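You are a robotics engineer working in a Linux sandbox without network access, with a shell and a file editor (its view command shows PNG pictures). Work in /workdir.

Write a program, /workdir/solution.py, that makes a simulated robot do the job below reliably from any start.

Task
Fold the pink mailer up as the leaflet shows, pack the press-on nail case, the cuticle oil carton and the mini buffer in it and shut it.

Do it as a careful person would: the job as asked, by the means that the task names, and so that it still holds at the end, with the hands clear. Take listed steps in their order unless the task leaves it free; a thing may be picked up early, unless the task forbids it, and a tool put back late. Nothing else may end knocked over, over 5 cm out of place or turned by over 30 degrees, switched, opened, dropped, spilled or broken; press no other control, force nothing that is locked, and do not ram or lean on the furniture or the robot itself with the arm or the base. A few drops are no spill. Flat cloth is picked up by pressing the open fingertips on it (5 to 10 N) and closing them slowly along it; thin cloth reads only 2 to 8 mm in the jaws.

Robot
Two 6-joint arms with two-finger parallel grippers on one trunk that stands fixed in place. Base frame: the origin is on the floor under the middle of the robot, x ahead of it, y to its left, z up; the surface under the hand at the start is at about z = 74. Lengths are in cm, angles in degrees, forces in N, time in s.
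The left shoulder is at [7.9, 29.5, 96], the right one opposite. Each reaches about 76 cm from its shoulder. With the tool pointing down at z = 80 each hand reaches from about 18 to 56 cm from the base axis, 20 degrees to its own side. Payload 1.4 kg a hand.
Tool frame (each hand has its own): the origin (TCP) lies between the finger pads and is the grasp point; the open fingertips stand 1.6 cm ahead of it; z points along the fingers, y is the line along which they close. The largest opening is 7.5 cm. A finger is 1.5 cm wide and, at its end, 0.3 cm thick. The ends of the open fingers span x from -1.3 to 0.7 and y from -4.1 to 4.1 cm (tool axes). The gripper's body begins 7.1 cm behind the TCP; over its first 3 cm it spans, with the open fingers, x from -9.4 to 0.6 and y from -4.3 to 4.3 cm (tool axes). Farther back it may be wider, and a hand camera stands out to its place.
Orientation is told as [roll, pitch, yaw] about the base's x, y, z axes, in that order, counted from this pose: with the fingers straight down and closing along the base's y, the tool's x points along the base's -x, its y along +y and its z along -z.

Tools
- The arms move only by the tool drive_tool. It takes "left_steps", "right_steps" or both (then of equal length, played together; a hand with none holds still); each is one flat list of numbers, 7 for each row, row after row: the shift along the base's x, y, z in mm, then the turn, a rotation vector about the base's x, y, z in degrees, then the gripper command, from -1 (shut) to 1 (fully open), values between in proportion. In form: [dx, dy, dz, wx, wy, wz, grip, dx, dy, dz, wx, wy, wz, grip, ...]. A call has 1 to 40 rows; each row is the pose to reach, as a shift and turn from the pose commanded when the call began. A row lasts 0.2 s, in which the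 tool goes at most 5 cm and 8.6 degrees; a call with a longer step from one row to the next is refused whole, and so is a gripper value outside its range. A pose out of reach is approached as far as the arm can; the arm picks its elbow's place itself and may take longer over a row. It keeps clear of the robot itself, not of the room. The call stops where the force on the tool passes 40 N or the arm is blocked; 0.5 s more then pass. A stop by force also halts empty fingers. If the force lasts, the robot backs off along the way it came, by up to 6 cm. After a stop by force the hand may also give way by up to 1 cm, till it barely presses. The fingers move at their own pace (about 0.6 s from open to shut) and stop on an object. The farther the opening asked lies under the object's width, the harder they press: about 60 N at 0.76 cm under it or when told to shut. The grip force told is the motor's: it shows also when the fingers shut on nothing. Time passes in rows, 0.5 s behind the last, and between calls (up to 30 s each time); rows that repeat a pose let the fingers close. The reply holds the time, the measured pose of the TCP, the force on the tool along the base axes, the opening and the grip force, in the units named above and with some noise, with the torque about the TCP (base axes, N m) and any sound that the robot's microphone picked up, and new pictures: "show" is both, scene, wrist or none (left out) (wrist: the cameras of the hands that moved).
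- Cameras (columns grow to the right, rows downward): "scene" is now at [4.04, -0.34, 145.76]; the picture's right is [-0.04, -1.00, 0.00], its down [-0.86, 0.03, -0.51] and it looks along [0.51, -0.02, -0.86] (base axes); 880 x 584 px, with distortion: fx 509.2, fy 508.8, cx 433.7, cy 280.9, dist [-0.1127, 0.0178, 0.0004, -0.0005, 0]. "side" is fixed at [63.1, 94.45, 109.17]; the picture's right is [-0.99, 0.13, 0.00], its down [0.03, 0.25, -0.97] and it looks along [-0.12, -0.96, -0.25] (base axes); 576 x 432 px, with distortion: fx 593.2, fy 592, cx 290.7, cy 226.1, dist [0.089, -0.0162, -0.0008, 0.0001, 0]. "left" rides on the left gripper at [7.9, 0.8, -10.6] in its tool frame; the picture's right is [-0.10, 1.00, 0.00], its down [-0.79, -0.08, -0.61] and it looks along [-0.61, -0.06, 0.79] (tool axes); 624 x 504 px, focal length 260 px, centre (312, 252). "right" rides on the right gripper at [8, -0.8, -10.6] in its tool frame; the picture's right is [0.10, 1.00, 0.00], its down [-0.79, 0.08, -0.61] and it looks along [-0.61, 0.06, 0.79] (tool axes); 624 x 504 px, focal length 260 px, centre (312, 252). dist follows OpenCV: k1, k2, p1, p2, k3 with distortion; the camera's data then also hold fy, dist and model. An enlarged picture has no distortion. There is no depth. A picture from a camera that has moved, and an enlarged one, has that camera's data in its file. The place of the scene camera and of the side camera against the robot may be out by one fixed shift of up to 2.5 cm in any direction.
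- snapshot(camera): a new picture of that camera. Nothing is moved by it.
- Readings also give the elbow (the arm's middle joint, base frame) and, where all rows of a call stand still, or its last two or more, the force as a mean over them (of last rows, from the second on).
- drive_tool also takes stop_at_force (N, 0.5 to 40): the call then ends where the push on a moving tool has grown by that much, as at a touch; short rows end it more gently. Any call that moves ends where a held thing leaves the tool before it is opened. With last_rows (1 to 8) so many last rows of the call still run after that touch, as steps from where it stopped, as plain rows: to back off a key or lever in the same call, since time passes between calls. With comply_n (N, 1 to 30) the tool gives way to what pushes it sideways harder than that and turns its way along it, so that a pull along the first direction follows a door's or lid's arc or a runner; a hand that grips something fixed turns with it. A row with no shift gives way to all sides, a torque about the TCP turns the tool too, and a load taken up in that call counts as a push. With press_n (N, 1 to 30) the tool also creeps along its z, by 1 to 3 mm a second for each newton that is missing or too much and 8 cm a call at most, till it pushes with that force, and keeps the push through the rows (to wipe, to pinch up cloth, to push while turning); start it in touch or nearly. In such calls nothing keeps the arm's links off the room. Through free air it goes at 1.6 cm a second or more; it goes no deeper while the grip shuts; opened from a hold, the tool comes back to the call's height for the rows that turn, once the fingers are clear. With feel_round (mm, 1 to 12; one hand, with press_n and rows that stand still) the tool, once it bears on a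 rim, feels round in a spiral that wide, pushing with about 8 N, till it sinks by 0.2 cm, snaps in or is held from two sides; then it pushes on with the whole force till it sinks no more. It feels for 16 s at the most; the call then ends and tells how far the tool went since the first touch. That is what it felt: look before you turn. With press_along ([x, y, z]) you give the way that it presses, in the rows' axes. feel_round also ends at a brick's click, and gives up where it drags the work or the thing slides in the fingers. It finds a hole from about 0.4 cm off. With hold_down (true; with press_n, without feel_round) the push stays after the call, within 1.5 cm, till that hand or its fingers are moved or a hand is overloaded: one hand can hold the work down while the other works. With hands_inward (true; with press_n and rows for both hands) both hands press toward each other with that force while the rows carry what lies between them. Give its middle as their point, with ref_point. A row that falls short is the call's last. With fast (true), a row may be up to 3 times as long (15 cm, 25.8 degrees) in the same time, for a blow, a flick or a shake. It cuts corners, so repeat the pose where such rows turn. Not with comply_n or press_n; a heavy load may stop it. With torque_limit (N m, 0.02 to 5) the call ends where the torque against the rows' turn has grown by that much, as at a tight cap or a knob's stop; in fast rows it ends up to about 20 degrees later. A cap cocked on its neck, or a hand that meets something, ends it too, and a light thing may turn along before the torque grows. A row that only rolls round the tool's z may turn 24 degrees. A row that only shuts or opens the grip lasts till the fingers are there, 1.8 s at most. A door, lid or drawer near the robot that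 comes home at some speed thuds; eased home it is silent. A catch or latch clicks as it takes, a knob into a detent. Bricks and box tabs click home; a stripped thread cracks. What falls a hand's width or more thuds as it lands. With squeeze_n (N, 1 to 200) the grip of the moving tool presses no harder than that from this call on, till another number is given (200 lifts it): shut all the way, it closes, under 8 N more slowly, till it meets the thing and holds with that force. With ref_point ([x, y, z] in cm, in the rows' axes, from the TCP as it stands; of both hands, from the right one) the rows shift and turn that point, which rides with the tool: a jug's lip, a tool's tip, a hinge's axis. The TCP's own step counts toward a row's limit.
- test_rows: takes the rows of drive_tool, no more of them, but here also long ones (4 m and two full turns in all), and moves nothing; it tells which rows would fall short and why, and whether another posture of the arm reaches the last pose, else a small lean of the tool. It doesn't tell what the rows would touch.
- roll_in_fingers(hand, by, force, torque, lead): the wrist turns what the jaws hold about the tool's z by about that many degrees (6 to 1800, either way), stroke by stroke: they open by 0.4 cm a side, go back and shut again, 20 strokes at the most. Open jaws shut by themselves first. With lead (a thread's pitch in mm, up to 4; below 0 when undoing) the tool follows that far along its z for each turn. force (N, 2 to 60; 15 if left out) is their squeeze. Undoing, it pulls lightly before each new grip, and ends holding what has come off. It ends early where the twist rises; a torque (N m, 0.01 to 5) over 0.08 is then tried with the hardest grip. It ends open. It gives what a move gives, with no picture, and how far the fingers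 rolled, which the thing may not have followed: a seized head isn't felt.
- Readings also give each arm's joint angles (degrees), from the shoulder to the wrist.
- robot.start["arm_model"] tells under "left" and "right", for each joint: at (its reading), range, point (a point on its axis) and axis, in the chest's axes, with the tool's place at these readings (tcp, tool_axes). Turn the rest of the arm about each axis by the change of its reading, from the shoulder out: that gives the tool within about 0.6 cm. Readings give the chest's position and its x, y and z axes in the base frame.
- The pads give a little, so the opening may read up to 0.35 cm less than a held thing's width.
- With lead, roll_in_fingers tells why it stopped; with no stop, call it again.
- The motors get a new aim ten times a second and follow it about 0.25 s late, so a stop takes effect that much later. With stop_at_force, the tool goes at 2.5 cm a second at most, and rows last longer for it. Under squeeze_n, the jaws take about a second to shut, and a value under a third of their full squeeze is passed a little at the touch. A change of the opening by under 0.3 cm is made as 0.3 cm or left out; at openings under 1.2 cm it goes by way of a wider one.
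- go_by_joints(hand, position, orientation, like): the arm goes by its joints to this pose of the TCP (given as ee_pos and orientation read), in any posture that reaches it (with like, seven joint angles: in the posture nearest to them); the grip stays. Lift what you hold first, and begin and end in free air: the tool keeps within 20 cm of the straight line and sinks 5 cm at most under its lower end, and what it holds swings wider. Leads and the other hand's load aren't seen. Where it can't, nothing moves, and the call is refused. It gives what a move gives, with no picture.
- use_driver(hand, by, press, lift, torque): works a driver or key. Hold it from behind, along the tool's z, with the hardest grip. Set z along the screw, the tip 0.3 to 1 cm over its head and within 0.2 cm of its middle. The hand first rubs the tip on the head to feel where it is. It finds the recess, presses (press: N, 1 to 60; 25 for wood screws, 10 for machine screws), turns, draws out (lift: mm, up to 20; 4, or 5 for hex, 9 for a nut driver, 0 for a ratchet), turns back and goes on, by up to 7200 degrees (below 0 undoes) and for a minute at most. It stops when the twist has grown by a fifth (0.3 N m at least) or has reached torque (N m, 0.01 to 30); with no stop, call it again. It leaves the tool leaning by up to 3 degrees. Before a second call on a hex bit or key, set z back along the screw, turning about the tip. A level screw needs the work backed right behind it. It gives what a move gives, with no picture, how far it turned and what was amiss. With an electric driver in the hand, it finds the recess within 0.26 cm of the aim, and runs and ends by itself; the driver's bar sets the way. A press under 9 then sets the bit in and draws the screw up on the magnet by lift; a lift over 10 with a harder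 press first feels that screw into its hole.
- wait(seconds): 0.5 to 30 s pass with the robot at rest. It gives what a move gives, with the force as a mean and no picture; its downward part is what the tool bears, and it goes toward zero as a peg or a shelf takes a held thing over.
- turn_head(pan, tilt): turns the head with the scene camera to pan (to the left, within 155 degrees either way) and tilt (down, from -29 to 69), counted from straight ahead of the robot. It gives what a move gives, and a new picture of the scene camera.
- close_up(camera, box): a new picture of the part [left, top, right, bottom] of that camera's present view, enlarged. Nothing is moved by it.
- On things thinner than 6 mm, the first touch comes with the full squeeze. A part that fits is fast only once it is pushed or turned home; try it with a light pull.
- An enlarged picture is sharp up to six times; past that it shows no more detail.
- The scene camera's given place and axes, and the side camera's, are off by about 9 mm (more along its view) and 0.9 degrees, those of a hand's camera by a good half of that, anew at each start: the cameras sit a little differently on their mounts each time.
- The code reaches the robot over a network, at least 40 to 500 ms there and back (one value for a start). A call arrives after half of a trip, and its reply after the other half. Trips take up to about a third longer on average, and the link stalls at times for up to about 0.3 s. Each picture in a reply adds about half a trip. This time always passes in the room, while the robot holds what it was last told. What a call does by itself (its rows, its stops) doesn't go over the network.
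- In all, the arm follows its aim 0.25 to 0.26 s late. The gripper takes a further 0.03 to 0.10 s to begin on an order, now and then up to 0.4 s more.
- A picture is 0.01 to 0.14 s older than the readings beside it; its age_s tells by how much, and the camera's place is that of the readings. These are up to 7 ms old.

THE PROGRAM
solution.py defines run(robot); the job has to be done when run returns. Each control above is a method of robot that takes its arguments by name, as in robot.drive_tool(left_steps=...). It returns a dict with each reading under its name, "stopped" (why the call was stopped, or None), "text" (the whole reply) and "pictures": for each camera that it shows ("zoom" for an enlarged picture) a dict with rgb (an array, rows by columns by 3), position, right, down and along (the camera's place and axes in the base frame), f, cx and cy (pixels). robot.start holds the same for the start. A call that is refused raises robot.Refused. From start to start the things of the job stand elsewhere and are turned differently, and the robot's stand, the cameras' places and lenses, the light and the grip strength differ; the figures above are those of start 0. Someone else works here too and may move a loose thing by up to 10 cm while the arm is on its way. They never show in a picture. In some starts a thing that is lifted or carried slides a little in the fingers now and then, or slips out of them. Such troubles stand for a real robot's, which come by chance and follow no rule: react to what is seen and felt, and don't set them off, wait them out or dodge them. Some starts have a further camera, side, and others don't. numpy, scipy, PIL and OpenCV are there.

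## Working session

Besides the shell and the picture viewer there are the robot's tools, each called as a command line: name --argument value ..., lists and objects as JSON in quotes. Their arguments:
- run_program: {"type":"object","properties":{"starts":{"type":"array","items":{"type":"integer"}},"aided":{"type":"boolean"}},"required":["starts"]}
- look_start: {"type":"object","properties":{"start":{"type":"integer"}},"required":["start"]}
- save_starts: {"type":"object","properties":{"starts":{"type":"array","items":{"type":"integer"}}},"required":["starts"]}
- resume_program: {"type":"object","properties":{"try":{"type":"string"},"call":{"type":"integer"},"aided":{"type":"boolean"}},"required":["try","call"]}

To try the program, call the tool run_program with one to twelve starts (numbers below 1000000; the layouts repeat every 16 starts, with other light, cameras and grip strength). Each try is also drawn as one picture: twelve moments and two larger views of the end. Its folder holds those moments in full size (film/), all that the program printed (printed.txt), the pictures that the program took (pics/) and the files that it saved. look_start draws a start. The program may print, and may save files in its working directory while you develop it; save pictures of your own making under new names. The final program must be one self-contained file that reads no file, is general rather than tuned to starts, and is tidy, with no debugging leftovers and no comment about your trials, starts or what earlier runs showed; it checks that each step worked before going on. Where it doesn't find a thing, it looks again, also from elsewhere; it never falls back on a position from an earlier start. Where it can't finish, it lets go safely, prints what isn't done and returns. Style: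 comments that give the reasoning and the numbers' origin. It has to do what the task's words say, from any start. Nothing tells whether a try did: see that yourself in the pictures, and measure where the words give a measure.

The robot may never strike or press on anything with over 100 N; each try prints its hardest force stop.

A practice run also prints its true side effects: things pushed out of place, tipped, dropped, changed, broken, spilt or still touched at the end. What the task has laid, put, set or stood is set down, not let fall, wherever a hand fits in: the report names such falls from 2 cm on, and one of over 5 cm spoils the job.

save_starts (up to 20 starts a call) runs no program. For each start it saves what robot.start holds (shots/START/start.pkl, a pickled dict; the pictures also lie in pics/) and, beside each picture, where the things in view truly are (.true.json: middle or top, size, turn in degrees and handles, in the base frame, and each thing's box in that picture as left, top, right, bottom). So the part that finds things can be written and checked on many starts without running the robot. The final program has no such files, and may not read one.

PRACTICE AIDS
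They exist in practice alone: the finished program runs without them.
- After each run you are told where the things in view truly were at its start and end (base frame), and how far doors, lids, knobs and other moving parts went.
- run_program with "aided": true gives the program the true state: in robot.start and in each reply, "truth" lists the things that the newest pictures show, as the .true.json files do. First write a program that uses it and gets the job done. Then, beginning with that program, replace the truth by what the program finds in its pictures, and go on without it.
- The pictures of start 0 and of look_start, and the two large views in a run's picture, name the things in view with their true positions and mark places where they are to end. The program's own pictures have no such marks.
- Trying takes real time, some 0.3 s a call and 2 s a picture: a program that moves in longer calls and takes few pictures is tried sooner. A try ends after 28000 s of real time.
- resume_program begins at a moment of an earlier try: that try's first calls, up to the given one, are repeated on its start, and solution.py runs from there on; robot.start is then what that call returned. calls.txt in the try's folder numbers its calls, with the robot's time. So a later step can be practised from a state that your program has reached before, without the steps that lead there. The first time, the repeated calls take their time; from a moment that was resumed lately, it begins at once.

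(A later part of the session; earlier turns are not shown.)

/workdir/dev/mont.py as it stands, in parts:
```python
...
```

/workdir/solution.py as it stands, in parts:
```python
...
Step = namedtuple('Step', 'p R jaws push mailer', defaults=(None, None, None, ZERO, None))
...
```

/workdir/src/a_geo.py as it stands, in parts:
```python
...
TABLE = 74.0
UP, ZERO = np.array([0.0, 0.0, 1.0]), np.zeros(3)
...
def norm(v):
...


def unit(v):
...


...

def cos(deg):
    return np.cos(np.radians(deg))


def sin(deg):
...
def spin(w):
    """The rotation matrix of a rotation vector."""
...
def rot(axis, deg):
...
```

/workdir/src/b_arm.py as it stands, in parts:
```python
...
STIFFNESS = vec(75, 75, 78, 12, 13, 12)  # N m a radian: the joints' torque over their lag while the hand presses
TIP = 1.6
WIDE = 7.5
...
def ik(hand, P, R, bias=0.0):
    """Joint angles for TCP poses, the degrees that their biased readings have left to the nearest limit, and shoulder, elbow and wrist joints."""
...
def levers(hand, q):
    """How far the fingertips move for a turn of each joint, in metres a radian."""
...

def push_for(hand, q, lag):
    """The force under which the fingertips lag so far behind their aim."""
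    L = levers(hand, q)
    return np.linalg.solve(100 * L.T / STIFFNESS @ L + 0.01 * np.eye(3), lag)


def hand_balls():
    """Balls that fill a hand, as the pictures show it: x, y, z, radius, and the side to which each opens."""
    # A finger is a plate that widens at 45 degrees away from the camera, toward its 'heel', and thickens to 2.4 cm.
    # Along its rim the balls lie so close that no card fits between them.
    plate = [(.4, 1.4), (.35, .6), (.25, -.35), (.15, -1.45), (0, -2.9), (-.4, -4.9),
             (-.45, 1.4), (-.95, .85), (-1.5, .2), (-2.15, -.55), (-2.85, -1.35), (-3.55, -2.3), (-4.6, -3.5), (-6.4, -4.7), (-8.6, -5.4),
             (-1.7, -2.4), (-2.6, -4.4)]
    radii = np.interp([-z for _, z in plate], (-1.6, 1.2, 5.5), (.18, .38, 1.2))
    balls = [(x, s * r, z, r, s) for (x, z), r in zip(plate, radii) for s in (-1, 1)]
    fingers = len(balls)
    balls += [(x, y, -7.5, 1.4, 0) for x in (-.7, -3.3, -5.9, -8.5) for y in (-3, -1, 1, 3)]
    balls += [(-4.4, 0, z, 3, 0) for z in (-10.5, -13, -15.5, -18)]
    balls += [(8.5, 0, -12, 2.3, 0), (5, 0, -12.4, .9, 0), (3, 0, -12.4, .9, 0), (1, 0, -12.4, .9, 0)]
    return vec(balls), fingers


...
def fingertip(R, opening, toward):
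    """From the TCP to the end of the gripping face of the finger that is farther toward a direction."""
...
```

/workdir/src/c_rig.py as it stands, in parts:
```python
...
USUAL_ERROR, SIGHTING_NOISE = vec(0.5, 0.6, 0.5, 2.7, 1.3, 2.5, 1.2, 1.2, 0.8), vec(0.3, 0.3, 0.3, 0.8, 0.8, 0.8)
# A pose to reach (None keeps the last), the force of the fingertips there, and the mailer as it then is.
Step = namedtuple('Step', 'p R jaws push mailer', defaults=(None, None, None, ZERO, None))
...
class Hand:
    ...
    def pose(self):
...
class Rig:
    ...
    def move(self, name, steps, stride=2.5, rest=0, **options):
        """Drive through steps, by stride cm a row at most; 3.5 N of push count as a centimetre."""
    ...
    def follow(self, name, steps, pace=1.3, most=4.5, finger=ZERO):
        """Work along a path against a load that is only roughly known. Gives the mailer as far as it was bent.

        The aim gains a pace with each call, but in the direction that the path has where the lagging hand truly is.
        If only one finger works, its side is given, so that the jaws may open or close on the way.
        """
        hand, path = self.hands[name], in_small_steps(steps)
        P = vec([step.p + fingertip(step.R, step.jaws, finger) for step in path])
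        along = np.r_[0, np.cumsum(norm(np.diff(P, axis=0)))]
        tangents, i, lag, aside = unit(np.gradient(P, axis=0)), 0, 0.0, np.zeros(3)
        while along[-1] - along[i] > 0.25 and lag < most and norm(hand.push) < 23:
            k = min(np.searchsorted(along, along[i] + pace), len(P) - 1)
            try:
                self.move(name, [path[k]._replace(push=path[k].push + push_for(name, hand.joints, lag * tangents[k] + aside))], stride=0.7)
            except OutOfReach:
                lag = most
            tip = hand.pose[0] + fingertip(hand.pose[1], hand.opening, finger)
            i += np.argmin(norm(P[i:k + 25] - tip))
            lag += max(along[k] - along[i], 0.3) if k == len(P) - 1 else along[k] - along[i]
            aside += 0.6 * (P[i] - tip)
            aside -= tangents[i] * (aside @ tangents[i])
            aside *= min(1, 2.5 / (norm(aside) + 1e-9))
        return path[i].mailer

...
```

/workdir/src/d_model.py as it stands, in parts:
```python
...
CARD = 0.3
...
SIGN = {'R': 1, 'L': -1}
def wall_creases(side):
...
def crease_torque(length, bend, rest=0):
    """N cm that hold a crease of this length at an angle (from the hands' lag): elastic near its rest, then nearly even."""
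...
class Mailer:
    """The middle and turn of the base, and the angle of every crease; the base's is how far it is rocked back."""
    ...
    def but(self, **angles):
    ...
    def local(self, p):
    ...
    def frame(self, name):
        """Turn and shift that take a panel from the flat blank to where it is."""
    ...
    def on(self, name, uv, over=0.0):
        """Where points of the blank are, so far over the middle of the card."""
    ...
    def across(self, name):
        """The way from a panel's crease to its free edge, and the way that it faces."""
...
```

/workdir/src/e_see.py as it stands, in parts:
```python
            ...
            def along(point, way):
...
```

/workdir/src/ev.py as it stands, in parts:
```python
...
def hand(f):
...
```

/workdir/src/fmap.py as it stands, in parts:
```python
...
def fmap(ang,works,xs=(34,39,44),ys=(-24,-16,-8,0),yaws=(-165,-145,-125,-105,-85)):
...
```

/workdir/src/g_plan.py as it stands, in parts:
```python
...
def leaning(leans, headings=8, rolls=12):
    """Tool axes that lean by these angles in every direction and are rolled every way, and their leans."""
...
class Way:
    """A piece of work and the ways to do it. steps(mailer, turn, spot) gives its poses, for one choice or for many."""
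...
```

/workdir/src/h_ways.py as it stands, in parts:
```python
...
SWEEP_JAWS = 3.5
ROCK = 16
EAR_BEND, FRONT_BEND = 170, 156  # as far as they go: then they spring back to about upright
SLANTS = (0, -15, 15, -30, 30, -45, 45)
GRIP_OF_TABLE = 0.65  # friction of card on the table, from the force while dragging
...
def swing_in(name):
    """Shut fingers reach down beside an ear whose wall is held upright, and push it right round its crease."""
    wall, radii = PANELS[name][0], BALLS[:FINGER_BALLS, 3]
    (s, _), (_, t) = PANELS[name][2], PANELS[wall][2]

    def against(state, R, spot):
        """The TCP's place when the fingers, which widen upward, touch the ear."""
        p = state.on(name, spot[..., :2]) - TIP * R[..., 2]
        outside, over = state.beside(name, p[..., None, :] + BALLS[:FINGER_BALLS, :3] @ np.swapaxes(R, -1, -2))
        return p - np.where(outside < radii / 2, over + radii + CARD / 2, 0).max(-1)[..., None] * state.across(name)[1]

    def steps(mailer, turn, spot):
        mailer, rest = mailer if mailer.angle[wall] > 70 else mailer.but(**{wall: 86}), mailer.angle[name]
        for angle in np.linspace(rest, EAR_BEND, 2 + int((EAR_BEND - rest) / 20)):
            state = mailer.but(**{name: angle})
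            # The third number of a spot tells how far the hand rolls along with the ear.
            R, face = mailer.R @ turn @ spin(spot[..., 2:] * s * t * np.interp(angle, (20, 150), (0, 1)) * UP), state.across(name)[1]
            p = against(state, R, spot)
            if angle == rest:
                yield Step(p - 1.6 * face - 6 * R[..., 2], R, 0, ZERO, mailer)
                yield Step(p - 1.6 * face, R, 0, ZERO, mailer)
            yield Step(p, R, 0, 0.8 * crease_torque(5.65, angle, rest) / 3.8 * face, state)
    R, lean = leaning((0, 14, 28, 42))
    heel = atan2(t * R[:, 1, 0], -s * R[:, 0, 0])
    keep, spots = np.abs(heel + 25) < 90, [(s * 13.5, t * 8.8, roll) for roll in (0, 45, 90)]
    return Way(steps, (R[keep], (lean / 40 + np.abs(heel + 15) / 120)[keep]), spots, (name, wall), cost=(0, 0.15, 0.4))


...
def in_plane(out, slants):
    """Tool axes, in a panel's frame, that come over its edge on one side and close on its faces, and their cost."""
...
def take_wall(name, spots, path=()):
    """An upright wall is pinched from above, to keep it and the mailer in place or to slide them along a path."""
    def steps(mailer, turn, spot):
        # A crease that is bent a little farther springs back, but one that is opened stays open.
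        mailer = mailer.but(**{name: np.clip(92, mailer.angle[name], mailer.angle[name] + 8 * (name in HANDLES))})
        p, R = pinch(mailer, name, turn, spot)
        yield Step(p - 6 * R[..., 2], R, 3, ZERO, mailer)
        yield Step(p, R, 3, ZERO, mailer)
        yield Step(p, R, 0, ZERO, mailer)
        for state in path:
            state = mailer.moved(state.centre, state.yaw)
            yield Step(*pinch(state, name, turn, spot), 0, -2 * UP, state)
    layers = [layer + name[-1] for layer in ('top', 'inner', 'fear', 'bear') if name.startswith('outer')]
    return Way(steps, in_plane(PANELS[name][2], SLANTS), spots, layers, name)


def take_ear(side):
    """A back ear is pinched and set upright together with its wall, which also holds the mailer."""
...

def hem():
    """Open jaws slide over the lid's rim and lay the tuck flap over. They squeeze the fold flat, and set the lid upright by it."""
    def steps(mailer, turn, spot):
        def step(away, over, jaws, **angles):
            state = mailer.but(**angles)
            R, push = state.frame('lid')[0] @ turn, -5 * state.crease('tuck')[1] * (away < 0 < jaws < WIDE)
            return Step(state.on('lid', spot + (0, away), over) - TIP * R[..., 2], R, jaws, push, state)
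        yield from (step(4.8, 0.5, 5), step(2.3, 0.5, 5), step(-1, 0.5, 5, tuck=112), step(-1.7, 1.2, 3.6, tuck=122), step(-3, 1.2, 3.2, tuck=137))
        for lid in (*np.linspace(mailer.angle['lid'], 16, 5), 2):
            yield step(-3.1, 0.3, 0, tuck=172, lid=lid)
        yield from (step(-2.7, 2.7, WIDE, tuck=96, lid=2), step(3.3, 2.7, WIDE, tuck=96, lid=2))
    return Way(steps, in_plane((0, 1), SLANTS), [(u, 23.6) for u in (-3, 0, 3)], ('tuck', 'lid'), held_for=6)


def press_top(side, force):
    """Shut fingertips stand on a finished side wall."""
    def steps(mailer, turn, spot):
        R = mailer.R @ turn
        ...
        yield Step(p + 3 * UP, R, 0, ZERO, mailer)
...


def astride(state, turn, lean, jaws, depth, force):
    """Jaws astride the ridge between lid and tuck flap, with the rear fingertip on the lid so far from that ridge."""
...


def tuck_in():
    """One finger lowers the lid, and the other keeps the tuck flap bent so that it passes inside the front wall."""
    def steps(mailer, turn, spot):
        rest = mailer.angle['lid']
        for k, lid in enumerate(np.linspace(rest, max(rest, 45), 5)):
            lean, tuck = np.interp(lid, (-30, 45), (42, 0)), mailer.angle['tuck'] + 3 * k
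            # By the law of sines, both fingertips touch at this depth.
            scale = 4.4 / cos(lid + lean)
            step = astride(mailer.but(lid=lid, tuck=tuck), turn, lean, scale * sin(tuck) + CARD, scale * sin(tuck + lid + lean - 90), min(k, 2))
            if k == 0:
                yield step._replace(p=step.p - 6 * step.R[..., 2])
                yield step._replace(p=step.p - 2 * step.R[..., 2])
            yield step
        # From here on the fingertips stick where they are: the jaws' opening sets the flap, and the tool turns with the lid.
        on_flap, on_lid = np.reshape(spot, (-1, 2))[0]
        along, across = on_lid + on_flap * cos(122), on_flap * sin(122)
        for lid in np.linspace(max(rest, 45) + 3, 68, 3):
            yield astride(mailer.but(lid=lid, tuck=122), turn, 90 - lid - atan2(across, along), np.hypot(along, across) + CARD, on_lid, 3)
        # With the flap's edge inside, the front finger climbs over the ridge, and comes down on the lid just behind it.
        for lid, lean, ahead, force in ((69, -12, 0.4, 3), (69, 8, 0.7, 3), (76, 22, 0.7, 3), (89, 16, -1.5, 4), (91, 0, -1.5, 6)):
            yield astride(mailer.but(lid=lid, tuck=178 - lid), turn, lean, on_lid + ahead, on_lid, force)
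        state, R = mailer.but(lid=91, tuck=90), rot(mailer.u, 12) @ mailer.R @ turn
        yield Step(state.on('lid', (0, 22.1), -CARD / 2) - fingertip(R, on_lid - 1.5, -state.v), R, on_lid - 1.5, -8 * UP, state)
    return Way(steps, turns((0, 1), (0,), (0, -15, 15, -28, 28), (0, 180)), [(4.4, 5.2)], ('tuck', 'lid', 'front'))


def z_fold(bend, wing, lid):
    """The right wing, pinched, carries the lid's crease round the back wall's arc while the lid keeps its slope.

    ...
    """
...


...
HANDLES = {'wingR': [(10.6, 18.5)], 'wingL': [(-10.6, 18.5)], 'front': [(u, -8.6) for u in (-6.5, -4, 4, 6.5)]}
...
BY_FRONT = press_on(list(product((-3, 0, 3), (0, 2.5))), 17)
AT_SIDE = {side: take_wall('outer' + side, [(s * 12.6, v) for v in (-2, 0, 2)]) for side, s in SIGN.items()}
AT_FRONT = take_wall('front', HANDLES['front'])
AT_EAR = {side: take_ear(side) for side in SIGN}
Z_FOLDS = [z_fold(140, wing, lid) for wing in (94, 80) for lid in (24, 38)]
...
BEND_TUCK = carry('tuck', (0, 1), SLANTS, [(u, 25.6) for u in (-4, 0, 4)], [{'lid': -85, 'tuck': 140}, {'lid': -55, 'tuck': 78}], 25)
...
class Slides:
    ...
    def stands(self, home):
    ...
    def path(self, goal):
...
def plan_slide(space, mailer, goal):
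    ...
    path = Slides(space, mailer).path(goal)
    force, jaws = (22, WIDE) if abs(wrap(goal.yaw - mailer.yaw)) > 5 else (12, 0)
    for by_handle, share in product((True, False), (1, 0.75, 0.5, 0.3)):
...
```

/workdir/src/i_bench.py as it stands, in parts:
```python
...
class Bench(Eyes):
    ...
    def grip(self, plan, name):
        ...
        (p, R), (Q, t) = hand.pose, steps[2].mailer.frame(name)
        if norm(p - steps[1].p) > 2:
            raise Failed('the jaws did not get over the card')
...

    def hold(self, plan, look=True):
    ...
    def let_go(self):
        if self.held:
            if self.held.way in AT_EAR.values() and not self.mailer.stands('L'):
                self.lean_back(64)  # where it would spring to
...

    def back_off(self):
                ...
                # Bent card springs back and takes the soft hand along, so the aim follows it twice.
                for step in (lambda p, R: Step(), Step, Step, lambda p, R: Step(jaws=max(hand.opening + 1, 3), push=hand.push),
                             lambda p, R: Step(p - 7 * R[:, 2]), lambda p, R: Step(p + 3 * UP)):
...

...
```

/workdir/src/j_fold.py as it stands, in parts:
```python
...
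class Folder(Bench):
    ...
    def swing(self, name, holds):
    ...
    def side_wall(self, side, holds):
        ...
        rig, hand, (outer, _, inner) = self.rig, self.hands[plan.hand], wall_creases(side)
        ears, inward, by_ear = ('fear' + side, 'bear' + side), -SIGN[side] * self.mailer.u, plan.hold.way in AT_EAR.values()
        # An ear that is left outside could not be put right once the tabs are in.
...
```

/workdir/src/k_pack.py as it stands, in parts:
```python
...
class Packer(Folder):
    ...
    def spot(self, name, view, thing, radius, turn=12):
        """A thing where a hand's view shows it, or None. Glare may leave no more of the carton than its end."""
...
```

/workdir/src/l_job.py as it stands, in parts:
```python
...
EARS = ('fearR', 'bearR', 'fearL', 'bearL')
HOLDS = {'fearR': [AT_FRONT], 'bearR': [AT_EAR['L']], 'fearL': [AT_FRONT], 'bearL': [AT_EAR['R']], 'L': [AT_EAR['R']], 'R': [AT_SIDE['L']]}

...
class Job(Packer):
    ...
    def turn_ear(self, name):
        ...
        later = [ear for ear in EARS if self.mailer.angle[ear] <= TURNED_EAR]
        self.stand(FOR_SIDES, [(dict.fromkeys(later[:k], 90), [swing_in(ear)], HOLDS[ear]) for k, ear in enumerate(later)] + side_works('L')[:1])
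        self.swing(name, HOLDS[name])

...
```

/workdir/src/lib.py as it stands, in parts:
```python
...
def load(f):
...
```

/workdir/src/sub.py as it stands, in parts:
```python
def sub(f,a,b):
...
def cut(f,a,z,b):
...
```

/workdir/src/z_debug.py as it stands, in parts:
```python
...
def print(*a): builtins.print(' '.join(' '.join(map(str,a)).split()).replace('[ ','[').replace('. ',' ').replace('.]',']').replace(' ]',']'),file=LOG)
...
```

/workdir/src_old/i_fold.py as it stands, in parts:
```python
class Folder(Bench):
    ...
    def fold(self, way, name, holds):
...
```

```bash
cd /workdir/src; W=190 ./lg 119_start13 760 880; ./tt 119_start13 827 865; ls /workdir/runs/119_start13/fit08[2-6]*
```

```text
760 PLAN look_in 2.5 r [0 0] z[0 0 -1] x[1 -0 0]
763 look r 0.7 
763 look_in buffer[5.2 0.3 0.3]88 true[5.3 0.3 0.3]89 t0 True
== 763 fold the tuck flap 2855s
765 look r 0.3 front~90/90 
768 grip front 0.22
774 stock {x=37.0 y=-8.2 yaw=-160}
776 look l 0.5 front~90/90 
780 grip front 0.22
786 stock {y=-6.7}
786 PLAN carry 0.9 r| l
788 look l 0.6 front~90/91 
792 grip front 0.22
794 look r 0.4 lid~-62/-62 tuck~0/1 
798 grip tuck 0.22
808 measure r 1.1 lid~-55/-54 tuck~71/71 wingR~94/94 wingL~67/72 {lid=-54 tuck=71 y=-7.5}
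808 PLAN hem 2.5 r| l
810 look r 0.7 lid~-54/-54 tuck~72/71 
813-818 follow tuck 137/130 [-1.5 4.6 3.2] {back=91 lid=-61 tuck=130 y=-5.7}
827 measure r 1.6 lid~-9/-10 tuck~105/104 {lid=-10 tuck=104 x=38.9 y=-6.4}
== 827 shut the lid 3103s
827 PLAN tuck_in 2.5 r [4.4 5.2] z[-0.3 0.2 -0.9] x[1 0.1 -0.3]
829 look r 0.5 lid~-11/-10 tuck~104/104 
835 measure r 1.0 lid~34/12 tuck~118/121 {lid=12 tuck=121 y=-4.9 yaw=-163}
>> 847 stopped in row 18 (right hand): the held thing left the tool; the commanded pose is now the measured one
Trying to shut the lid: the right hand stopped: stopped in row 18 (right hand): the held thing left the tool; the commanded pose is now the measured one.
>> 854 heard: thud
While getting clear: the mailer does not look as it should.
While getting clear: the mailer does not look as it should.
While getting clear: the mailer does not look as it should.
== 860 shut the lid 3233s
860 PLAN tuck_in 2.4 r [4.4 5.2] z[-0.3 0.2 -0.9] x[1 0.1 -0.3]
862 look r 0.0 lid~34/-8 tuck~118/104 wingL~67/74 d[-3.9 41.8]43 {lid=-8 tuck=104 wingL=74 topL=94 innerL=86 x=42.4 y=-47.0 yaw=154}
Trying to shut the lid: the right hand does not see the mailer where it was.
While getting clear: the mailer does not look as it should.
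While getting clear: the mailer does not look as it should.
While getting clear: the mailer does not look as it should.
== 875 shut the lid 3272s
875 PLAN tuck_in 2.4 r [4.4 5.2] z[-0.3 0.2 -0.9] x[1 0.1 -0.3]
877 look r 0.0 lid~34/-8 tuck~118/104 wingL~67/74 d[-3.9 41.8]43
Trying to shut the lid: the right hand does not see the mailer where it was.
While getting clear: the mailer does not look as it should.
While getting clear: the mailer does not look as it should.
While getting clear: the mailer does not look as it should.
While getting clear: the mailer does not look as it should.
While getting clear: the mailer does not look as it should.
While getting clear: the mailer does not look as it should.
Not done: shut the lid.
828 r [1.7 8.5 21.2] lag[-0.2 -0.4 -0] F[5 -2 -3] o4.9
830 r [0.7 7.1 17.9] lag[-0.2 -0.4 0] F[-0 1 2] o4.9
831 r [0.3 6.7 17.7] lag[0.1 -0.3 0.2] F[6 -0 -1] o4.9
832 r [0.7 6.7 17.8] lag[-0.1 -0.3 0.3] F[0 0 -4] o4.9
833 r [0 -0.4 10.5] lag[-0.1 -0.4 -0.1] p[-0 -1 -1] F[6 6 0] o5.71
836 r [0.2 -1.8 10.2] lag[-0.2 0.6 -0.4] p[0 -2 -2] F[5 4 3] o5.44
837 r [0.3 -1.5 9.5] lag[-0.3 -0.1 -1] p[-0 -2 -3] F[5 5 7] o5.44
838 r [0.1 -0.6 9.5] lag[-0.1 -1.2 -2.2] p[-0 -1 -3] F[4 5 10] o5.48
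839 r [-0.9 -1.1 10.3] lag[0.8 -1.3 -2.1] p[-0 -1 -3] F[-4 -3 11] o5.8
840 r [-1.4 -0.9 11.9] lag[1.3 -1.7 -2.6] p[-0 -1 -3] F[-3 0 15] o6.12
841 r [-1.8 0.2 12.4] lag[1.6 -2.8 -3.2] p[-0 -1 -3] F[1 6 19] o6.11
842 r [-0.8 -1.4 8.6] lag[0.7 -0.6 -1.3] p[-0 -0 -4] F[4 5 10] o4.51
843 r [-0.7 -2.2 9.3] lag[0.7 0 -2.8] p[0 0 -6] F[5 6 19] o4.42
844 r [-0.7 -2.9 9.8] lag[0.7 0.6 -3] p[0 0 -8] F[3 4 22] o4.38
845 r [-0.4 -2.8 9.4] lag[0.4 0.5 -2.6] p[0 0 -15] F[0 3 28] o4.38
846 r [-0.2 -2.8 9] lag[0.2 0.6 -2.2] p[0 0 -25] F[6 5 36] o4.38
847 r [-0.3 -2.7 10.9] lag[0 -0 0] F[1 1 -2] o3.86
848 r [-0.3 -2.8 10.9] lag[-0 0 0.1] F[-0 -1 1] o3.64
849 r [-0.3 -2.8 10.8] lag[-0 0.1 0] F[-4 -1 3] o3.64
850 r [-0.3 -2.9 10.8] lag[-0 0.1 0] F[-2 -0 2] o3.64
851 r [-0.3 -2.9 10.8] lag[0 0.1 0] F[-1 -1 1] o4.66
852 r [1.8 -3.6 16.7] lag[-0.2 -0.2 0.8] F[-0 1 -4] o4.48
853 r [2 -3.3 19] lag[-0.2 -0.2 0.7] F[-1 0 -5] o4.48
854 r [11.8 38.2 37.3] lag[-0.3 0.2 0.1] F[-1 1 -2] o7.46
861 r [1.7 0.5 17.5] lag[-0.2 0.1 0.1] F[2 1 3] o5.38
863 r [1.7 0.5 17.5] lag[-0.2 0.1 0.1] F[1 1 2] o5.38
864 r [1.7 0.5 17.4] lag[0 -0 0.1] F[-6 -2 1] o5.38
865 r [1.6 0.6 17.2] lag[0.1 -0 0.2] F[-7 -1 0] o5.38
/workdir/runs/119_start13/fit0827.jpg
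/workdir/runs/119_start13/fit0827h.jpg
/workdir/runs/119_start13/fit0829.jpg
/workdir/runs/119_start13/fit0835.jpg
/workdir/runs/119_start13/fit0835h.jpg
/workdir/runs/119_start13/fit0862.jpg
```

```bash
cd /workdir/runs/119_start13; python3 /workdir/dev/mont.py 2 620 fit0827h.jpg fit0829.jpg fit0835h.jpg fit0835.jpg
```

```text
(no output)
```

View /workdir/v/m.png

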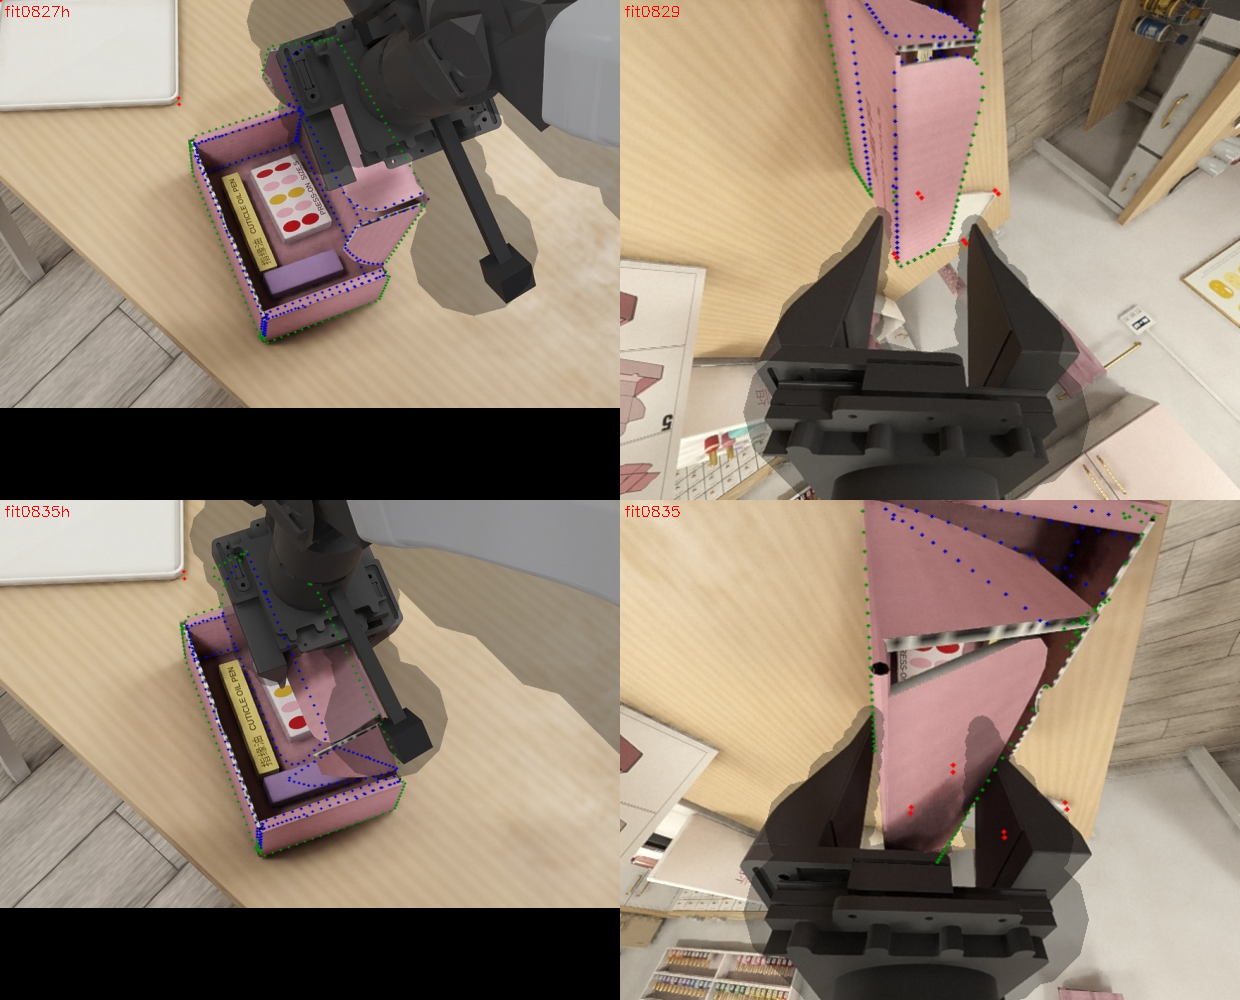

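```bash
cd /workdir/src; cat sub.py fmap.py; cp -r /workdir/src /workdir/src_bak_120; python3 - <<'E'
from sub import *
# follow
cut('b_arm.py','def push_for','def hand_balls','''def compliance(hand, q):
    """By how many cm the fingertips lag behind their aim for each newton that they push with."""
    L = levers(hand, q)
    return 100 * L.T / STIFFNESS @ L + 0.01 * np.eye(3)


''')
sub('a_geo.py','''def cos(deg):''','''def at_most(v, length):
    return v * min(1, length / (norm(v) + 1e-9))


def cos(deg):''')
cut('c_rig.py','        tangents, i, lag, aside =','        return path[i].mailer','''        tangents, i, lag, force, aside = unit(np.gradient(P, axis=0)), 0, 0.0, 0.0, np.zeros(3)
        while along[-1] - along[i] > 0.25 and lag < most and norm(hand.push) < HARDEST - 0.1:
            k = min(np.searchsorted(along, along[i] + pace), len(P) - 1)
            soft, ahead = compliance(name, ik(name, path[k].p, path[k].R)[0]), tangents[k]
            # The arm is far stiffer in some directions, so the push that would undo a lag is kept within 30 degrees of the path.
            way = np.linalg.solve(soft, ahead)
            way = ahead + at_most(way / (way @ ahead) - ahead, 0.58)
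            push = at_most(path[k].push + force * way + at_most(np.linalg.solve(soft, aside), 8), HARDEST)
            try:
                self.move(name, [path[k]._replace(push=push)], stride=0.7)
            except OutOfReach:
                lag = most
            tip = hand.pose[0] + fingertip(hand.pose[1], hand.opening, finger)
            i += np.argmin(norm(P[i:k + 25] - tip))
            behind = max(along[k] - along[i], 0.3) if k == len(P) - 1 else along[k] - along[i]
            lag, force, aside = lag + behind, force + behind / (ahead @ soft @ way), aside + 0.6 * (P[i] - tip)
            aside = at_most(aside - tangents[i] * (aside @ tangents[i]), 2.5)
''')
sub('c_rig.py','# A pose to reach (None','HARDEST = 24  # N; with the friction in the readings this stays under the robot\'s stop at 40\n# A pose to reach (None')
E
grep -n push_for *.py; for s in 1 3 4 5; do echo == $s; grep -E "stock" /workdir/runs/119_start$s/log.txt | head -12 | cut -c1-120; done; W=170 ./lg 119_start5 0 120
```

```text
def sub(f,a,b):
    s=open(f).read(); assert s.count(a)==1,(f,a,s.count(a)); open(f,'w').write(s.replace(a,b))
def cut(f,a,z,b):
    s=open(f).read(); i=s.index(a); k=s.index(z,i+1) if z else len(s); open(f,'w').write(s[:i]+b+s[k:])
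from lib import *
from multiprocessing import Pool
class NoTable:
    def gap(s,X): return 0*X[...,0]+9
def free():
    S=Space(); S.table=NoTable(); return S
def _row(a):
    x,yaw=a; o=''
    for y in YS:
        M=Mailer((x,y),yaw,**ANG); ps=[choose(free(),M.but(**an),w,h) for an,w,h in WORKS]
        r=min(p.room if p else -1 for p in ps); o+='  . ' if r<0 else f'{ps[0].hand[0]}{min(99,int(r*10)):02d} '
    return o
def fmap(ang,works,xs=(34,39,44),ys=(-24,-16,-8,0),yaws=(-165,-145,-125,-105,-85)):
    global ANG,WORKS,YS; ANG,WORKS,YS=ang,works,ys
    with Pool(2) as P: rows=P.map(_row,[(x,w) for w in yaws for x in xs])
    print('x',xs,'y',ys)
    for k,w in enumerate(yaws): print(f'{w:5d}','| '.join(rows[k*len(xs):(k+1)*len(xs)]))
t.py:5:    q=ik(pl.hand,s.p,s.R)[0]; print(s.mailer.angle['front'],M.local(s.p+fingertip(s.R,s.jaws,out)),s.R[:,2]@M.R,s.push@M.R,q.round(), push_for(pl.hand,q,UP)@M.R,push_for(pl.hand,q,M.v)@M.R)
== 1
3 stock d[-0.5 -2.6]1 {x=33.2 y=-19.2 yaw=-158}
18 stock wingR~0/0 wingL~0/0 d[-0 -0.6]1
28 stock d[-0 -0.6]1 {x=31.9 y=-9.9 yaw=-171}
38 stock d[-0 -0.5]1 {x=33.6 y=-8.6 yaw=-179}
48 stock d[0.1 -0.6]1 {x=31.0 y=-9.6 yaw=179}
58 stock d[0.1 -0.6]1
68 stock d[0.2 -0.6]1
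78 stock d[0.2 -0.5]2
136 stock d[0.1 -0.3]2 {x=29.6 y=-14.3 yaw=-122}
184 stock d[-0.1 -0.1]1 {x=35.8 y=-15.1 yaw=-170}
195 stock d[-0.1 -0.1]1 {x=36.7}
231 stock back~74/71 lid~-69/-68 d[-0.1 0]1 {back=71 lid=-68 bearR=-1 wingR=89 bearL=-1}
== 3
3 stock d[-1.1 1.1]-1 {x=39.0 y=-27.4 yaw=-127}
13 stock d[0.4 0.4]-1 {x=37.5 y=-11.6 yaw=-138}
69 stock d[0.5 0.4]-1 {x=31.4 y=-9.7 yaw=-99}
81 stock d[0.6 0.3]-1 {x=30.4}
149 stock d[0.5 0.5]-1 {x=34.8 y=-12.7 yaw=-138}
161 stock d[0.4 0.5]-1 {x=36.7 y=-14.8}
193 stock back~63/60 lid~-66/-63 d[0.3 0.4]-1 {back=60 lid=-63 wingR=103 yaw=-139}
205 stock d[0.4 0.3]-1 {back=56 lid=-58 y=-12.4}
217 stock d[0.4 0.4]-1 {lid=-51 x=34.8 y=-10.9 yaw=-147}
228 stock d[0.4 0.4]-1 {x=35.5}
278 stock d[0.3 0.4]-1 {x=39.6 y=-18.5 yaw=-120}
289 stock d[0.4 0.3]-1 {x=35.8 y=-11.4 yaw=-139}
== 4
3 stock d[1 -1.4]-1 {x=38.7 y=-20.9 yaw=-82}
13 stock d[0.2 0.6]-0 {x=29.6 y=-18.8 yaw=-70}
23 stock d[-0.1 0.6]-1 {x=27.9 y=-20.7 yaw=-75}
33 stock d[-0.1 0.5]-0 {x=30.0 y=-19.6 yaw=-81}
84 stock wingR~-7/0 wingL~94/92 d[-0.3 -0.9]-1
95 stock wingR~0/0 wingL~94/92 d[-0.3 -0.8]-1
146 stock d[-0.1 -0.7]-0 {x=36.6 y=-12.8 yaw=-169}
176 stock back~19/17 lid~0/-0 d[-0.1 -0.8]-1 {back=17 wingR=90 yaw=-169}
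207 stock back~65/61 lid~-55/-52 d[-0.2 -0.8]-0 {back=61 lid=-52 bearR=-1 wingR=90}
219 stock d[-0.2 -0.9]-0 {back=57 x=39.1 y=-13.5}
241 stock front~0/1 fearR~0/0 fearL~0/0 d[-0.2 -0.8]-0
253 stock d[-0.1 -0.7]-1 {x=36.7 y=-17.6 yaw=-130}
== 5
3 stock d[-0.1 1.7]-0 {x=30.6 y=-13.9 yaw=-106}
13 stock d[0.3 0.3]0 {x=28.2 y=-12.9}
23 stock d[0.3 0.4]-0 {x=27.3 y=-12.0 yaw=-103}
88 stock d[0.3 0.2]-0 {x=29.7 yaw=-140}
135 stock d[0.3 0.1]-0 {x=31.0 yaw=-120}
147 stock d[0.3 0.1]-0 {x=39.6 y=-15.1 yaw=-81}
178 stock back~66/67 lid~-69/-69 d[0.3 0.1]-0 {back=67 lid=-69 bearR=-1 wingR=92 bearL=-1}
191 stock d[0.3 0.1]-0 {back=60 lid=-59 x=35.8 y=-10.4 yaw=-171}
237 stock d[0.2 -0]-0 {lid=-56 y=-11.5}
280 stock d[0.3 -0.1]-0 {front=88 back=56 lid=-64 x=39.8 yaw=-79}
376 stock back~71/67 bearR~0/1 bearL~0/23 d[0.2 -0.1]0 {back=67 lid=-66 bearL=23 x=36.3 y=-8.8 yaw=-98}
378 stock bearL~0/23 d[0.2 -0.1]0
== 0 find the mailer 0s
3 stock {x=30.6 y=-13.9 yaw=-106}
== 3 bend the wings 10s
13 stock {x=28.2 y=-12.9}
23 stock {x=27.3 y=-12.0 yaw=-103}
23 PLAN flip_up 1.7 l| r
39 measure l 0.2 wingL~13/14 {wingL=14}
39 PLAN sweep_over 1.8 l| r
41 look l 0.3 wingL~13/14 
46-51 follow wingL 85/89 [-8.5 -14.3 -1.4] {lid=3 wingL=89}
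56 measure l 0.2 wingL~44/45 {lid=0 wingL=45}
== 56 bend the wings 286s
56 PLAN sweep_over 2.5 l| r
58 look l 0.2 wingL~47/45 
62-69 follow wingL 168/172 [-7 -10.3 4.7] {wingL=172}
74 measure l 0.3 wingL~94/92 {wingL=92}
== 74 bend the wings 350s
78 look r 0.4 wingL~95/92 
82 grip wingL 0.2
88 stock {x=29.7 yaw=-140}
88 PLAN flip_up 2.5 r| l
104 measure r 0.1 wingR~24/26 {wingR=26 yaw=-136}
104 PLAN sweep_over 2.3 r| l
106 look r 0.8 wingR~25/26 
110-118 follow wingR 168/172 [5.6 -2.3 4.4] {wingR=172}
```

```bash
cd /workdir/src; cat > trm.py <<'E'
import pickle,glob,sys,numpy as np
for run in sys.argv[1:]:
    last=None; o=''
    for f in sorted(glob.glob(f'/workdir/runs/{run}/view*.pkl')):
        T=pickle.load(open(f,'rb'))['T']; now={n:np.r_[t['centre'][:2],t['yaw']] for n,t in T.items() if 'centre' in t and 'yaw' in t and not n.startswith(('pink','press','cuticle','mini'))}
        if last:
            for n in now:
                if n in last and np.linalg.norm((now[n]-last[n])[:2])>.5: o+=f' [{f[-9:-4]} {n} {last[n].round()}->{(now[n]-last[n]).round(1)}]'; last[n]=now[n]
                last.setdefault(n,now[n])
        else: last=now
    print(run,o)
E
python3 trm.py $(cd ../runs; ls -d 119_start*)
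```

```text
119_start0 
119_start1  [0476h cream order tray [ 57.  11. -75.]->[3.7 0.5 2. ]]
119_start10 
119_start12 
119_start13 
119_start3  [0391h cream order tray [  50.   19. -179.]->[0.7 0.5 2. ]] [0429h cream order tray [  50.   20. -177.]->[0.6 0.2 3. ]]
119_start4 
119_start5  [0375h cream order tray [ 56.  12. -45.]->[ 5.4 -0.1 10. ]]
119_start6 
119_start7 
119_start8 
119_start9 
```

```bash
cd /workdir/src; W=150 ./lg 119_start1 0 100; ./tt 119_start1 40 66;  W=150 ./lg 119_start10 130 270 | grep -v look
```

```text
== 0 find the mailer 0s
3 stock {x=33.2 y=-19.2 yaw=-158}
== 3 bend the wings 9s
5 look r 2.0 
>> 9 stopped in row 5 (right hand): the force on the tool passed its limit at 40 N (the readings are from after the stop); the commanded pose is now t
Trying to bend the wings: the right hand stopped: stopped in row 5 (right hand): the force on the tool passed its limit at 40 N (the readings are from
18 stock wingR~0/0 wingL~0/0 
== 18 bend the wings 171s
28 stock {x=31.9 y=-9.9 yaw=-171}
38 stock {x=33.6 y=-8.6 yaw=-179}
48 stock {x=31.0 y=-9.6 yaw=179}
58 stock 
68 stock 
78 stock 
78 PLAN flip_up 2.2 r| l
94 measure r 0.2 wingL~19/22 {wingL=22}
94 PLAN sweep_over 0.4 r| l
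41 r [-4.2 3.2 1.1] lag[-0.7 -0.2 0.2] F[5 2 2] o7.49
42 r [-4.5 3.3 0.4] lag[-0.5 -0.3 -0.1] p[0 0 -6] F[4 1 11] o7.49
43 r [-4.5 3.3 0.3] lag[-0.5 -0.3 0] p[0 0 -22] F[3 2 28] o7.49
44 r [-1 4.7 0.3] lag[-0.6 -0.9 0] p[12 7 -22] F[-11 -6 24] o7.49
45 r [-4.8 4.2 4] lag[0.2 -0.1 0.2] F[-0 -1 -3] o7.49
46 r [-13.6 34.6 37.5] lag[-0.2 -0.2 -0.1] F[1 -1 -3] o7.49
49 r [-4.7 -3.1 3.9] lag[-0.3 0.1 0.4] F[-1 -1 3] o7.49
51 r [-4.7 -2.9 1.1] lag[-0.3 -0.1 0.2] F[0 -1 2] o7.49
52 r [-4.8 -3 0.4] lag[-0.2 -0.1 -0.1] p[0 0 -6] F[-0 -2 11] o7.49
53 r [-4.7 -2.9 0.3] lag[-0.2 -0.1 0] p[0 0 -22] F[3 -1 27] o7.45
54 r [-2.7 -2.8 0.3] lag[0.3 -0.6 0] p[14 -2 -22] F[-18 3 23] o7.41
55 r [-5.5 -2.5 3.8] lag[0.1 -0 0.4] F[1 -0 -3] o7.49
56 r [-16.4 34.1 37.3] lag[-0.4 -0.3 0.1] F[-1 0 -4] o7.49
59 r [-4.7 -3.2 3.8] lag[-0.3 0.2 0.5] F[1 -1 2] o7.49
61 r [-4.5 -2.8 0.9] lag[-0.5 -0.1 0.4] F[-1 0 3] o7.49
62 r [-4.4 -3 0.2] lag[-0.6 0 0.1] p[0 0 -6] F[2 2 12] o7.49
63 r [-4.3 -3 0.1] lag[-0.6 -0.1 0.2] p[0 0 -22] F[1 2 28] o7.49
64 r [-1.8 -3.2 0.1] lag[-0.8 0.1 0.2] p[12 -7 -22] F[-13 6 22] o7.37
65 r [-4.1 -3 3.7] lag[-0 0.1 0.4] F[-0 0 -2] o7.49
66 r [-16.4 34.1 37.4] lag[-0.4 -0.3 0.1] F[-0 0 -4] o7.49
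133 grip wingR 0.21
134-144 follow back 140/141 lid -116/-116 wingR 80/80 [1.8 5.5 6.4] {back=141 lid=-116 bearR=-12 wingR=80 bearL=-12}
153 stock back~68/68 lid~-60/-60 {back=68 lid=-60 bearR=-1 wingR=90 bearL=-1}
== 153 raise the front wall 881s
159 grip wingR 0.21
165 stock {back=61 x=35.9 y=-14.0 yaw=-169}
165 PLAN sweep_over 0.4 l| r
182-192 follow front 156/0 [0.9 -9.3 1.8] {lid=-63}
197 measure l 0.5 front~0/0 fearR~-15/0 fearL~-15/0 
== 197 raise the front wall 1075s
205 grip wingR 0.21
211 stock fearR~-13/0 {lid=-59}
211 PLAN sweep_over 0.3 l| r
228-233 follow front 17/-0 [4.6 -16 0.6] {lid=-62}
238 measure l 0.5 front~0/-0 fearR~0/0 fearL~0/0 
== 238 raise the front wall 1239s
247 grip wingR 0.21
253 stock {lid=-58}
253 PLAN sweep_over 0.4 l| r
```

```bash
cd /workdir/src; python3 - <<'E'
from sub import *
# ears
cut('h_ways.py',"        mailer, rest = mailer if mailer.angle[wall] > 70","    R, lean = leaning((0, 14, 28, 42))",'''        rest, loose = mailer.angle[name], wall == 'back' and not mailer.stands('L')
        for angle in np.linspace(rest, EAR_BEND, 2 + int((EAR_BEND - rest) / 20)):
            # A wall that nothing holds leans the way that its ear is pushed (angles as measured).
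            state = mailer.but(**{name: angle, wall: mailer.angle[wall] + loose * np.interp(angle, (0, 45, 90, 135, 170), (28, 22, 8, 0, -5))})
            # The third number of a spot tells how far the hand rolls along with the ear.
            R = mailer.R @ turn @ spin(spot[..., 2:] * s * t * np.interp(angle, (20, 150), (0, 1)) * UP)
            if angle == rest:
                p = against(mailer, R, spot) - 1.6 * mailer.across(name)[1]
                yield Step(p - 6 * R[..., 2], R, 0, ZERO, mailer)
                yield Step(p, R, 0, ZERO, mailer)
            yield Step(against(state, R, spot), R, 0, 0.8 * crease_torque(5.65, angle, rest) / 3.8 * state.across(name)[1], state)
''')
sub('h_ways.py','beside an ear whose wall is held upright,','beside an ear whose wall is raised,')
sub('l_job.py',"HOLDS = {'fearR': [AT_FRONT], 'bearR': [AT_EAR['L']], 'fearL': [AT_FRONT], 'bearL': [AT_EAR['R']], 'L': [AT_EAR['R']], 'R': [AT_SIDE['L']]}","HOLDS = {'L': [AT_EAR], 'R': [AT_SIDE]}")
sub('l_job.py',"[swing_in(ear)], HOLDS[ear])","[swing_in(ear)], [AT_FRONT])")
sub('l_job.py',"self.swing(name, HOLDS[name])","self.swing(name, [AT_FRONT])")
sub('h_ways.py',"AT_SIDE = {side: take_wall('outer' + side, [(s * 12.6, v) for v in (-2, 0, 2)]) for side, s in SIGN.items()}","AT_SIDE = take_wall('outerL', [(-12.6, v) for v in (-2, 0, 2)])")
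sub('h_ways.py',"AT_EAR = {side: take_ear(side) for side in SIGN}","AT_EAR = take_ear('R')")
sub('i_bench.py',"self.held.way in AT_EAR.values()","self.held.way is AT_EAR")
sub('j_fold.py',"plan.hold.way in AT_EAR.values()","plan.hold.way is AT_EAR")
# pinches
sub('h_ways.py','''        yield Step(p - 6 * R[..., 2], R, 3, ZERO, mailer)
        yield Step(p, R, 3, ZERO, mailer)''','''        yield Step(p - 6 * R[..., 2], R, wide, ZERO, mailer)
        yield Step(p, R, wide, ZERO, mailer)''')
sub('h_ways.py','''    layers = [layer + name[-1]''','''    wide = 4.5 if name in HANDLES else 3.5
    layers = [layer + name[-1]''')
sub('i_bench.py',"if norm(p - steps[1].p) > 2:","if norm(p - steps[1].p) > 2 or hand.opening < CARD / 3:")
sub('i_bench.py',"Step(jaws=max(hand.opening + 1, 3), push=hand.push)","Step(jaws=WIDE if p[2] > TABLE + 9 else max(hand.opening + 1, 3), push=hand.push)")
sub('h_ways.py',"force, jaws = (22, WIDE)","force, jaws = (19, WIDE)")
# lid
cut('h_ways.py','def hem():','def press_top','')
cut('h_ways.py','def astride','def z_fold','''def tuck_in():
    """The jaws squeeze the tuck flap flat on the lid, and lower the lid by that fold. Inside the front wall they let the flap unfold."""
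    def steps(mailer, turn, spot):
        def step(lid, tuck, jaws, depth=HEM, gap=0.0, steep=0.0, push=(0, 0)):
            """The rear fingertip is so far down the lid and so far off it; the fingers are so much steeper than the lid."""
            state = mailer.but(lid=lid, tuck=tuck)
            (along, face), Q = state.across('lid'), rot(-state.u, steep)
            R = Q @ state.frame('lid')[0] @ turn
            tip = state.on('lid', spot - (0, depth), -CARD / 2 - gap)
            return Step(tip - fingertip(R, jaws, -Q @ face), R, jaws, push[1] * face - push[0] * along, state)
        rest = mailer.angle['lid']
        for depth, gap, jaws, tuck in ((-4.8, 1.8, 5, 0), (-2.3, 1.8, 5, 0), (1, 1.8, 5, 112), (1.7, 0.4, 3.6, 122), (HEM, 0.2, 3.2, 137)):
            yield step(rest, max(tuck, mailer.angle['tuck']), jaws, depth, gap, push=(5 * (depth > 0), 0))
        for lid in np.linspace(rest, max(rest, 38), 6):
            yield step(lid, 172, 0, gap=-CARD)
        # The fingertips stick where they are, and the tool halves the angle between lid and flap.
        for lid, half in ((50, 12), (61, 22), (71, 29)):
            yield step(lid, 180 - 2 * half, 2 * HEM * sin(half) + 2 * CARD, steep=half, push=(0, 3))
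        # Then the front finger climbs over the ridge, and comes down on the lid just behind it.
        for lid, steep, ahead, force in ((71, 50, 0.9, 3), (72, 80, 1.0, 3), (77, 100, 1.0, 3), (89, 105, -1.5, 4), (91, 91, -1.5, 6)):
            yield step(lid, 178 - lid, HEM + ahead, steep=steep, push=(0, force))
        yield step(91, 90, 0, 1.5, steep=82, push=(0, 8))
    return Way(steps, in_plane((0, 1), SLANTS), [(u, 23.6) for u in (-2, 0, 2)], ('tuck', 'lid', 'front'), cost=(0.3, 0, 0.3), held_for=6)


''')
sub('h_ways.py',"ROCK = 16\n","ROCK = 16\nHEM = 3.3  # how far the fingertips reach over the lid's fold\n")
E
cat > t.py <<'E'
from fmap import *
A=dict(front=90,back=90,wingR=90,wingL=90,lid=-54,tuck=70,**dict.fromkeys(EARS+tuple(wall_creases('L')+wall_creases('R')),90))
M=Mailer((37,-7),-158,**A); w=tuck_in()
for s in w.steps(M,w.turn[1],w.spot[1]): print(s.mailer.angle['lid'],M.local(s.p+TIP*s.R[:,2]),s.R[:,2]@M.R,round(s.jaws,1))
for a,wk in ((A,[({},[w],[AT_FRONT])]),({**A,'tuck':0,'lid':-60},[({},[BEND_TUCK],[AT_FRONT])]),({**A,'tuck':95,'lid':42},[({},[w],[])])):
    fmap(a,wk,xs=(32,37,42),ys=(-20,-14,-8,-2),yaws=(-190,-175,-160,-145,-130,-115,-100))
E
time python3 t.py
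```

```text
-54.0 [ 0.   18.68 16.42] [-0.   -0.81 -0.59] 5
-54.0 [ 0.   16.66 14.95] [-0.   -0.81 -0.59] 5
-54.0 [ 0.   13.99 13.01] [-0.   -0.81 -0.59] 5
-54.0 [ 0.   13.01 13.16] [-0.   -0.81 -0.59] 3.6
-54.0 [-0.   11.72 12.22] [-0.   -0.81 -0.59] 3.2
-54.0 [ 0.   12.36 11.33] [-0.   -0.81 -0.59] 0
-35.6 [-0.   10.49 13.12] [-0.   -0.58 -0.81] 0
-17.200000000000003 [-0.    8.15 14.23] [ 0.   -0.3  -0.96] 0
1.1999999999999957 [ 0.    5.58 14.55] [ 0.    0.02 -1.  ] 0
19.599999999999994 [ 0.    3.04 14.03] [ 0.    0.34 -0.94] 0
38.0 [-0.    0.79 12.74] [ 0.    0.62 -0.79] 0
50.0 [-0.   -0.99 11.16] [ 0.    0.62 -0.79] 2.0
61.0 [ 0.   -2.31  9.54] [-0.    0.63 -0.78] 3.1
71.0 [ 0.   -3.12  7.96] [ 0.    0.67 -0.74] 3.8
71.0 [-0.   -3.67  8.48] [ 0.    0.36 -0.93] 4.2
72.0 [ 0.   -3.89  9.39] [ 0.   -0.14 -0.99] 4.3
77.0 [-0.   -3.94  9.26] [ 0.   -0.39 -0.92] 4.3
89.0 [ 0.   -3.06  6.99] [ 0.   -0.28 -0.96] 1.8
91.0 [-0.   -3.1   6.46] [ 0. -0. -1.] 1.8
91.0 [-0.   -4.    6.43] [ 0.    0.16 -0.99] 0
x (32, 37, 42) y (-20, -14, -8, -2)
 -190 r14 r04   .   . | r21 r20 r04   . | r24 r24 r09   . 
 -175   . r22 r02   . | r14 r20 r17 r09 | r23 r24 r24 r09 
 -160   .   . r07   . |   . r17 r17 r17 |   . r17 r24 r24 
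 -145   .   .   .   . |   . r03 r07 r17 |   . r03 r09 r09 
 -130   .   .   .   . |   .   .   . r09 |   .   .   .   . 
 -115   .   .   .   . |   .   .   .   . |   .   .   .   . 
 -100   .   .   .   . |   .   .   .   . |   .   .   .   . 
x (32, 37, 42) y (-20, -14, -8, -2)
 -190   .   .   .   . | r00 r00 r00   . | r00 r00 r00   . 
 -175   .   .   .   . |   . r13 r05   . |   . r05 r13 r01 
 -160   . r09 r10 r12 |   . r10 r13 r13 |   .   . r13 r13 
 -145 r04 r14 r09 r13 |   . r09 r09 r09 |   .   . r09 r09 
 -130   . r13 r13 r14 |   . r11 r13 r13 |   .   . r09 r09 
 -115   .   . r03 r13 |   .   .   .   . |   .   .   .   . 
 -100   .   .   .   . |   .   .   .   . |   .   .   .   . 
x (32, 37, 42) y (-20, -14, -8, -2)
 -190   .   . l15 l20 | r08 l09 l22 l25 | r09 l09 l24 l25 
 -175 r05   .   . l19 | r17 r17 l16 l15 | r24 r24 l09 l24 
 -160 r10 r08   . l01 | r25 r15 r17 l17 | r25 r24 r24 r15 
 -145 r18 r04 r03   . | r24 r23 r22 r17 | r25 r25 r25 r24 
 -130 r18 r18 r13 l05 | r24 r24 r23 r22 | r25 r25 r25 r25 
 -115 r18 r18 r18 r18 | r25 r25 r25 r25 | r25 r25 r25 r25 
 -100 r13 r14 r14 r14 | r18 r25 r25 r25 | r25 r25 r25 r22 
real	0m8.805s
user	0m15.520s
sys	0m0.170s
```

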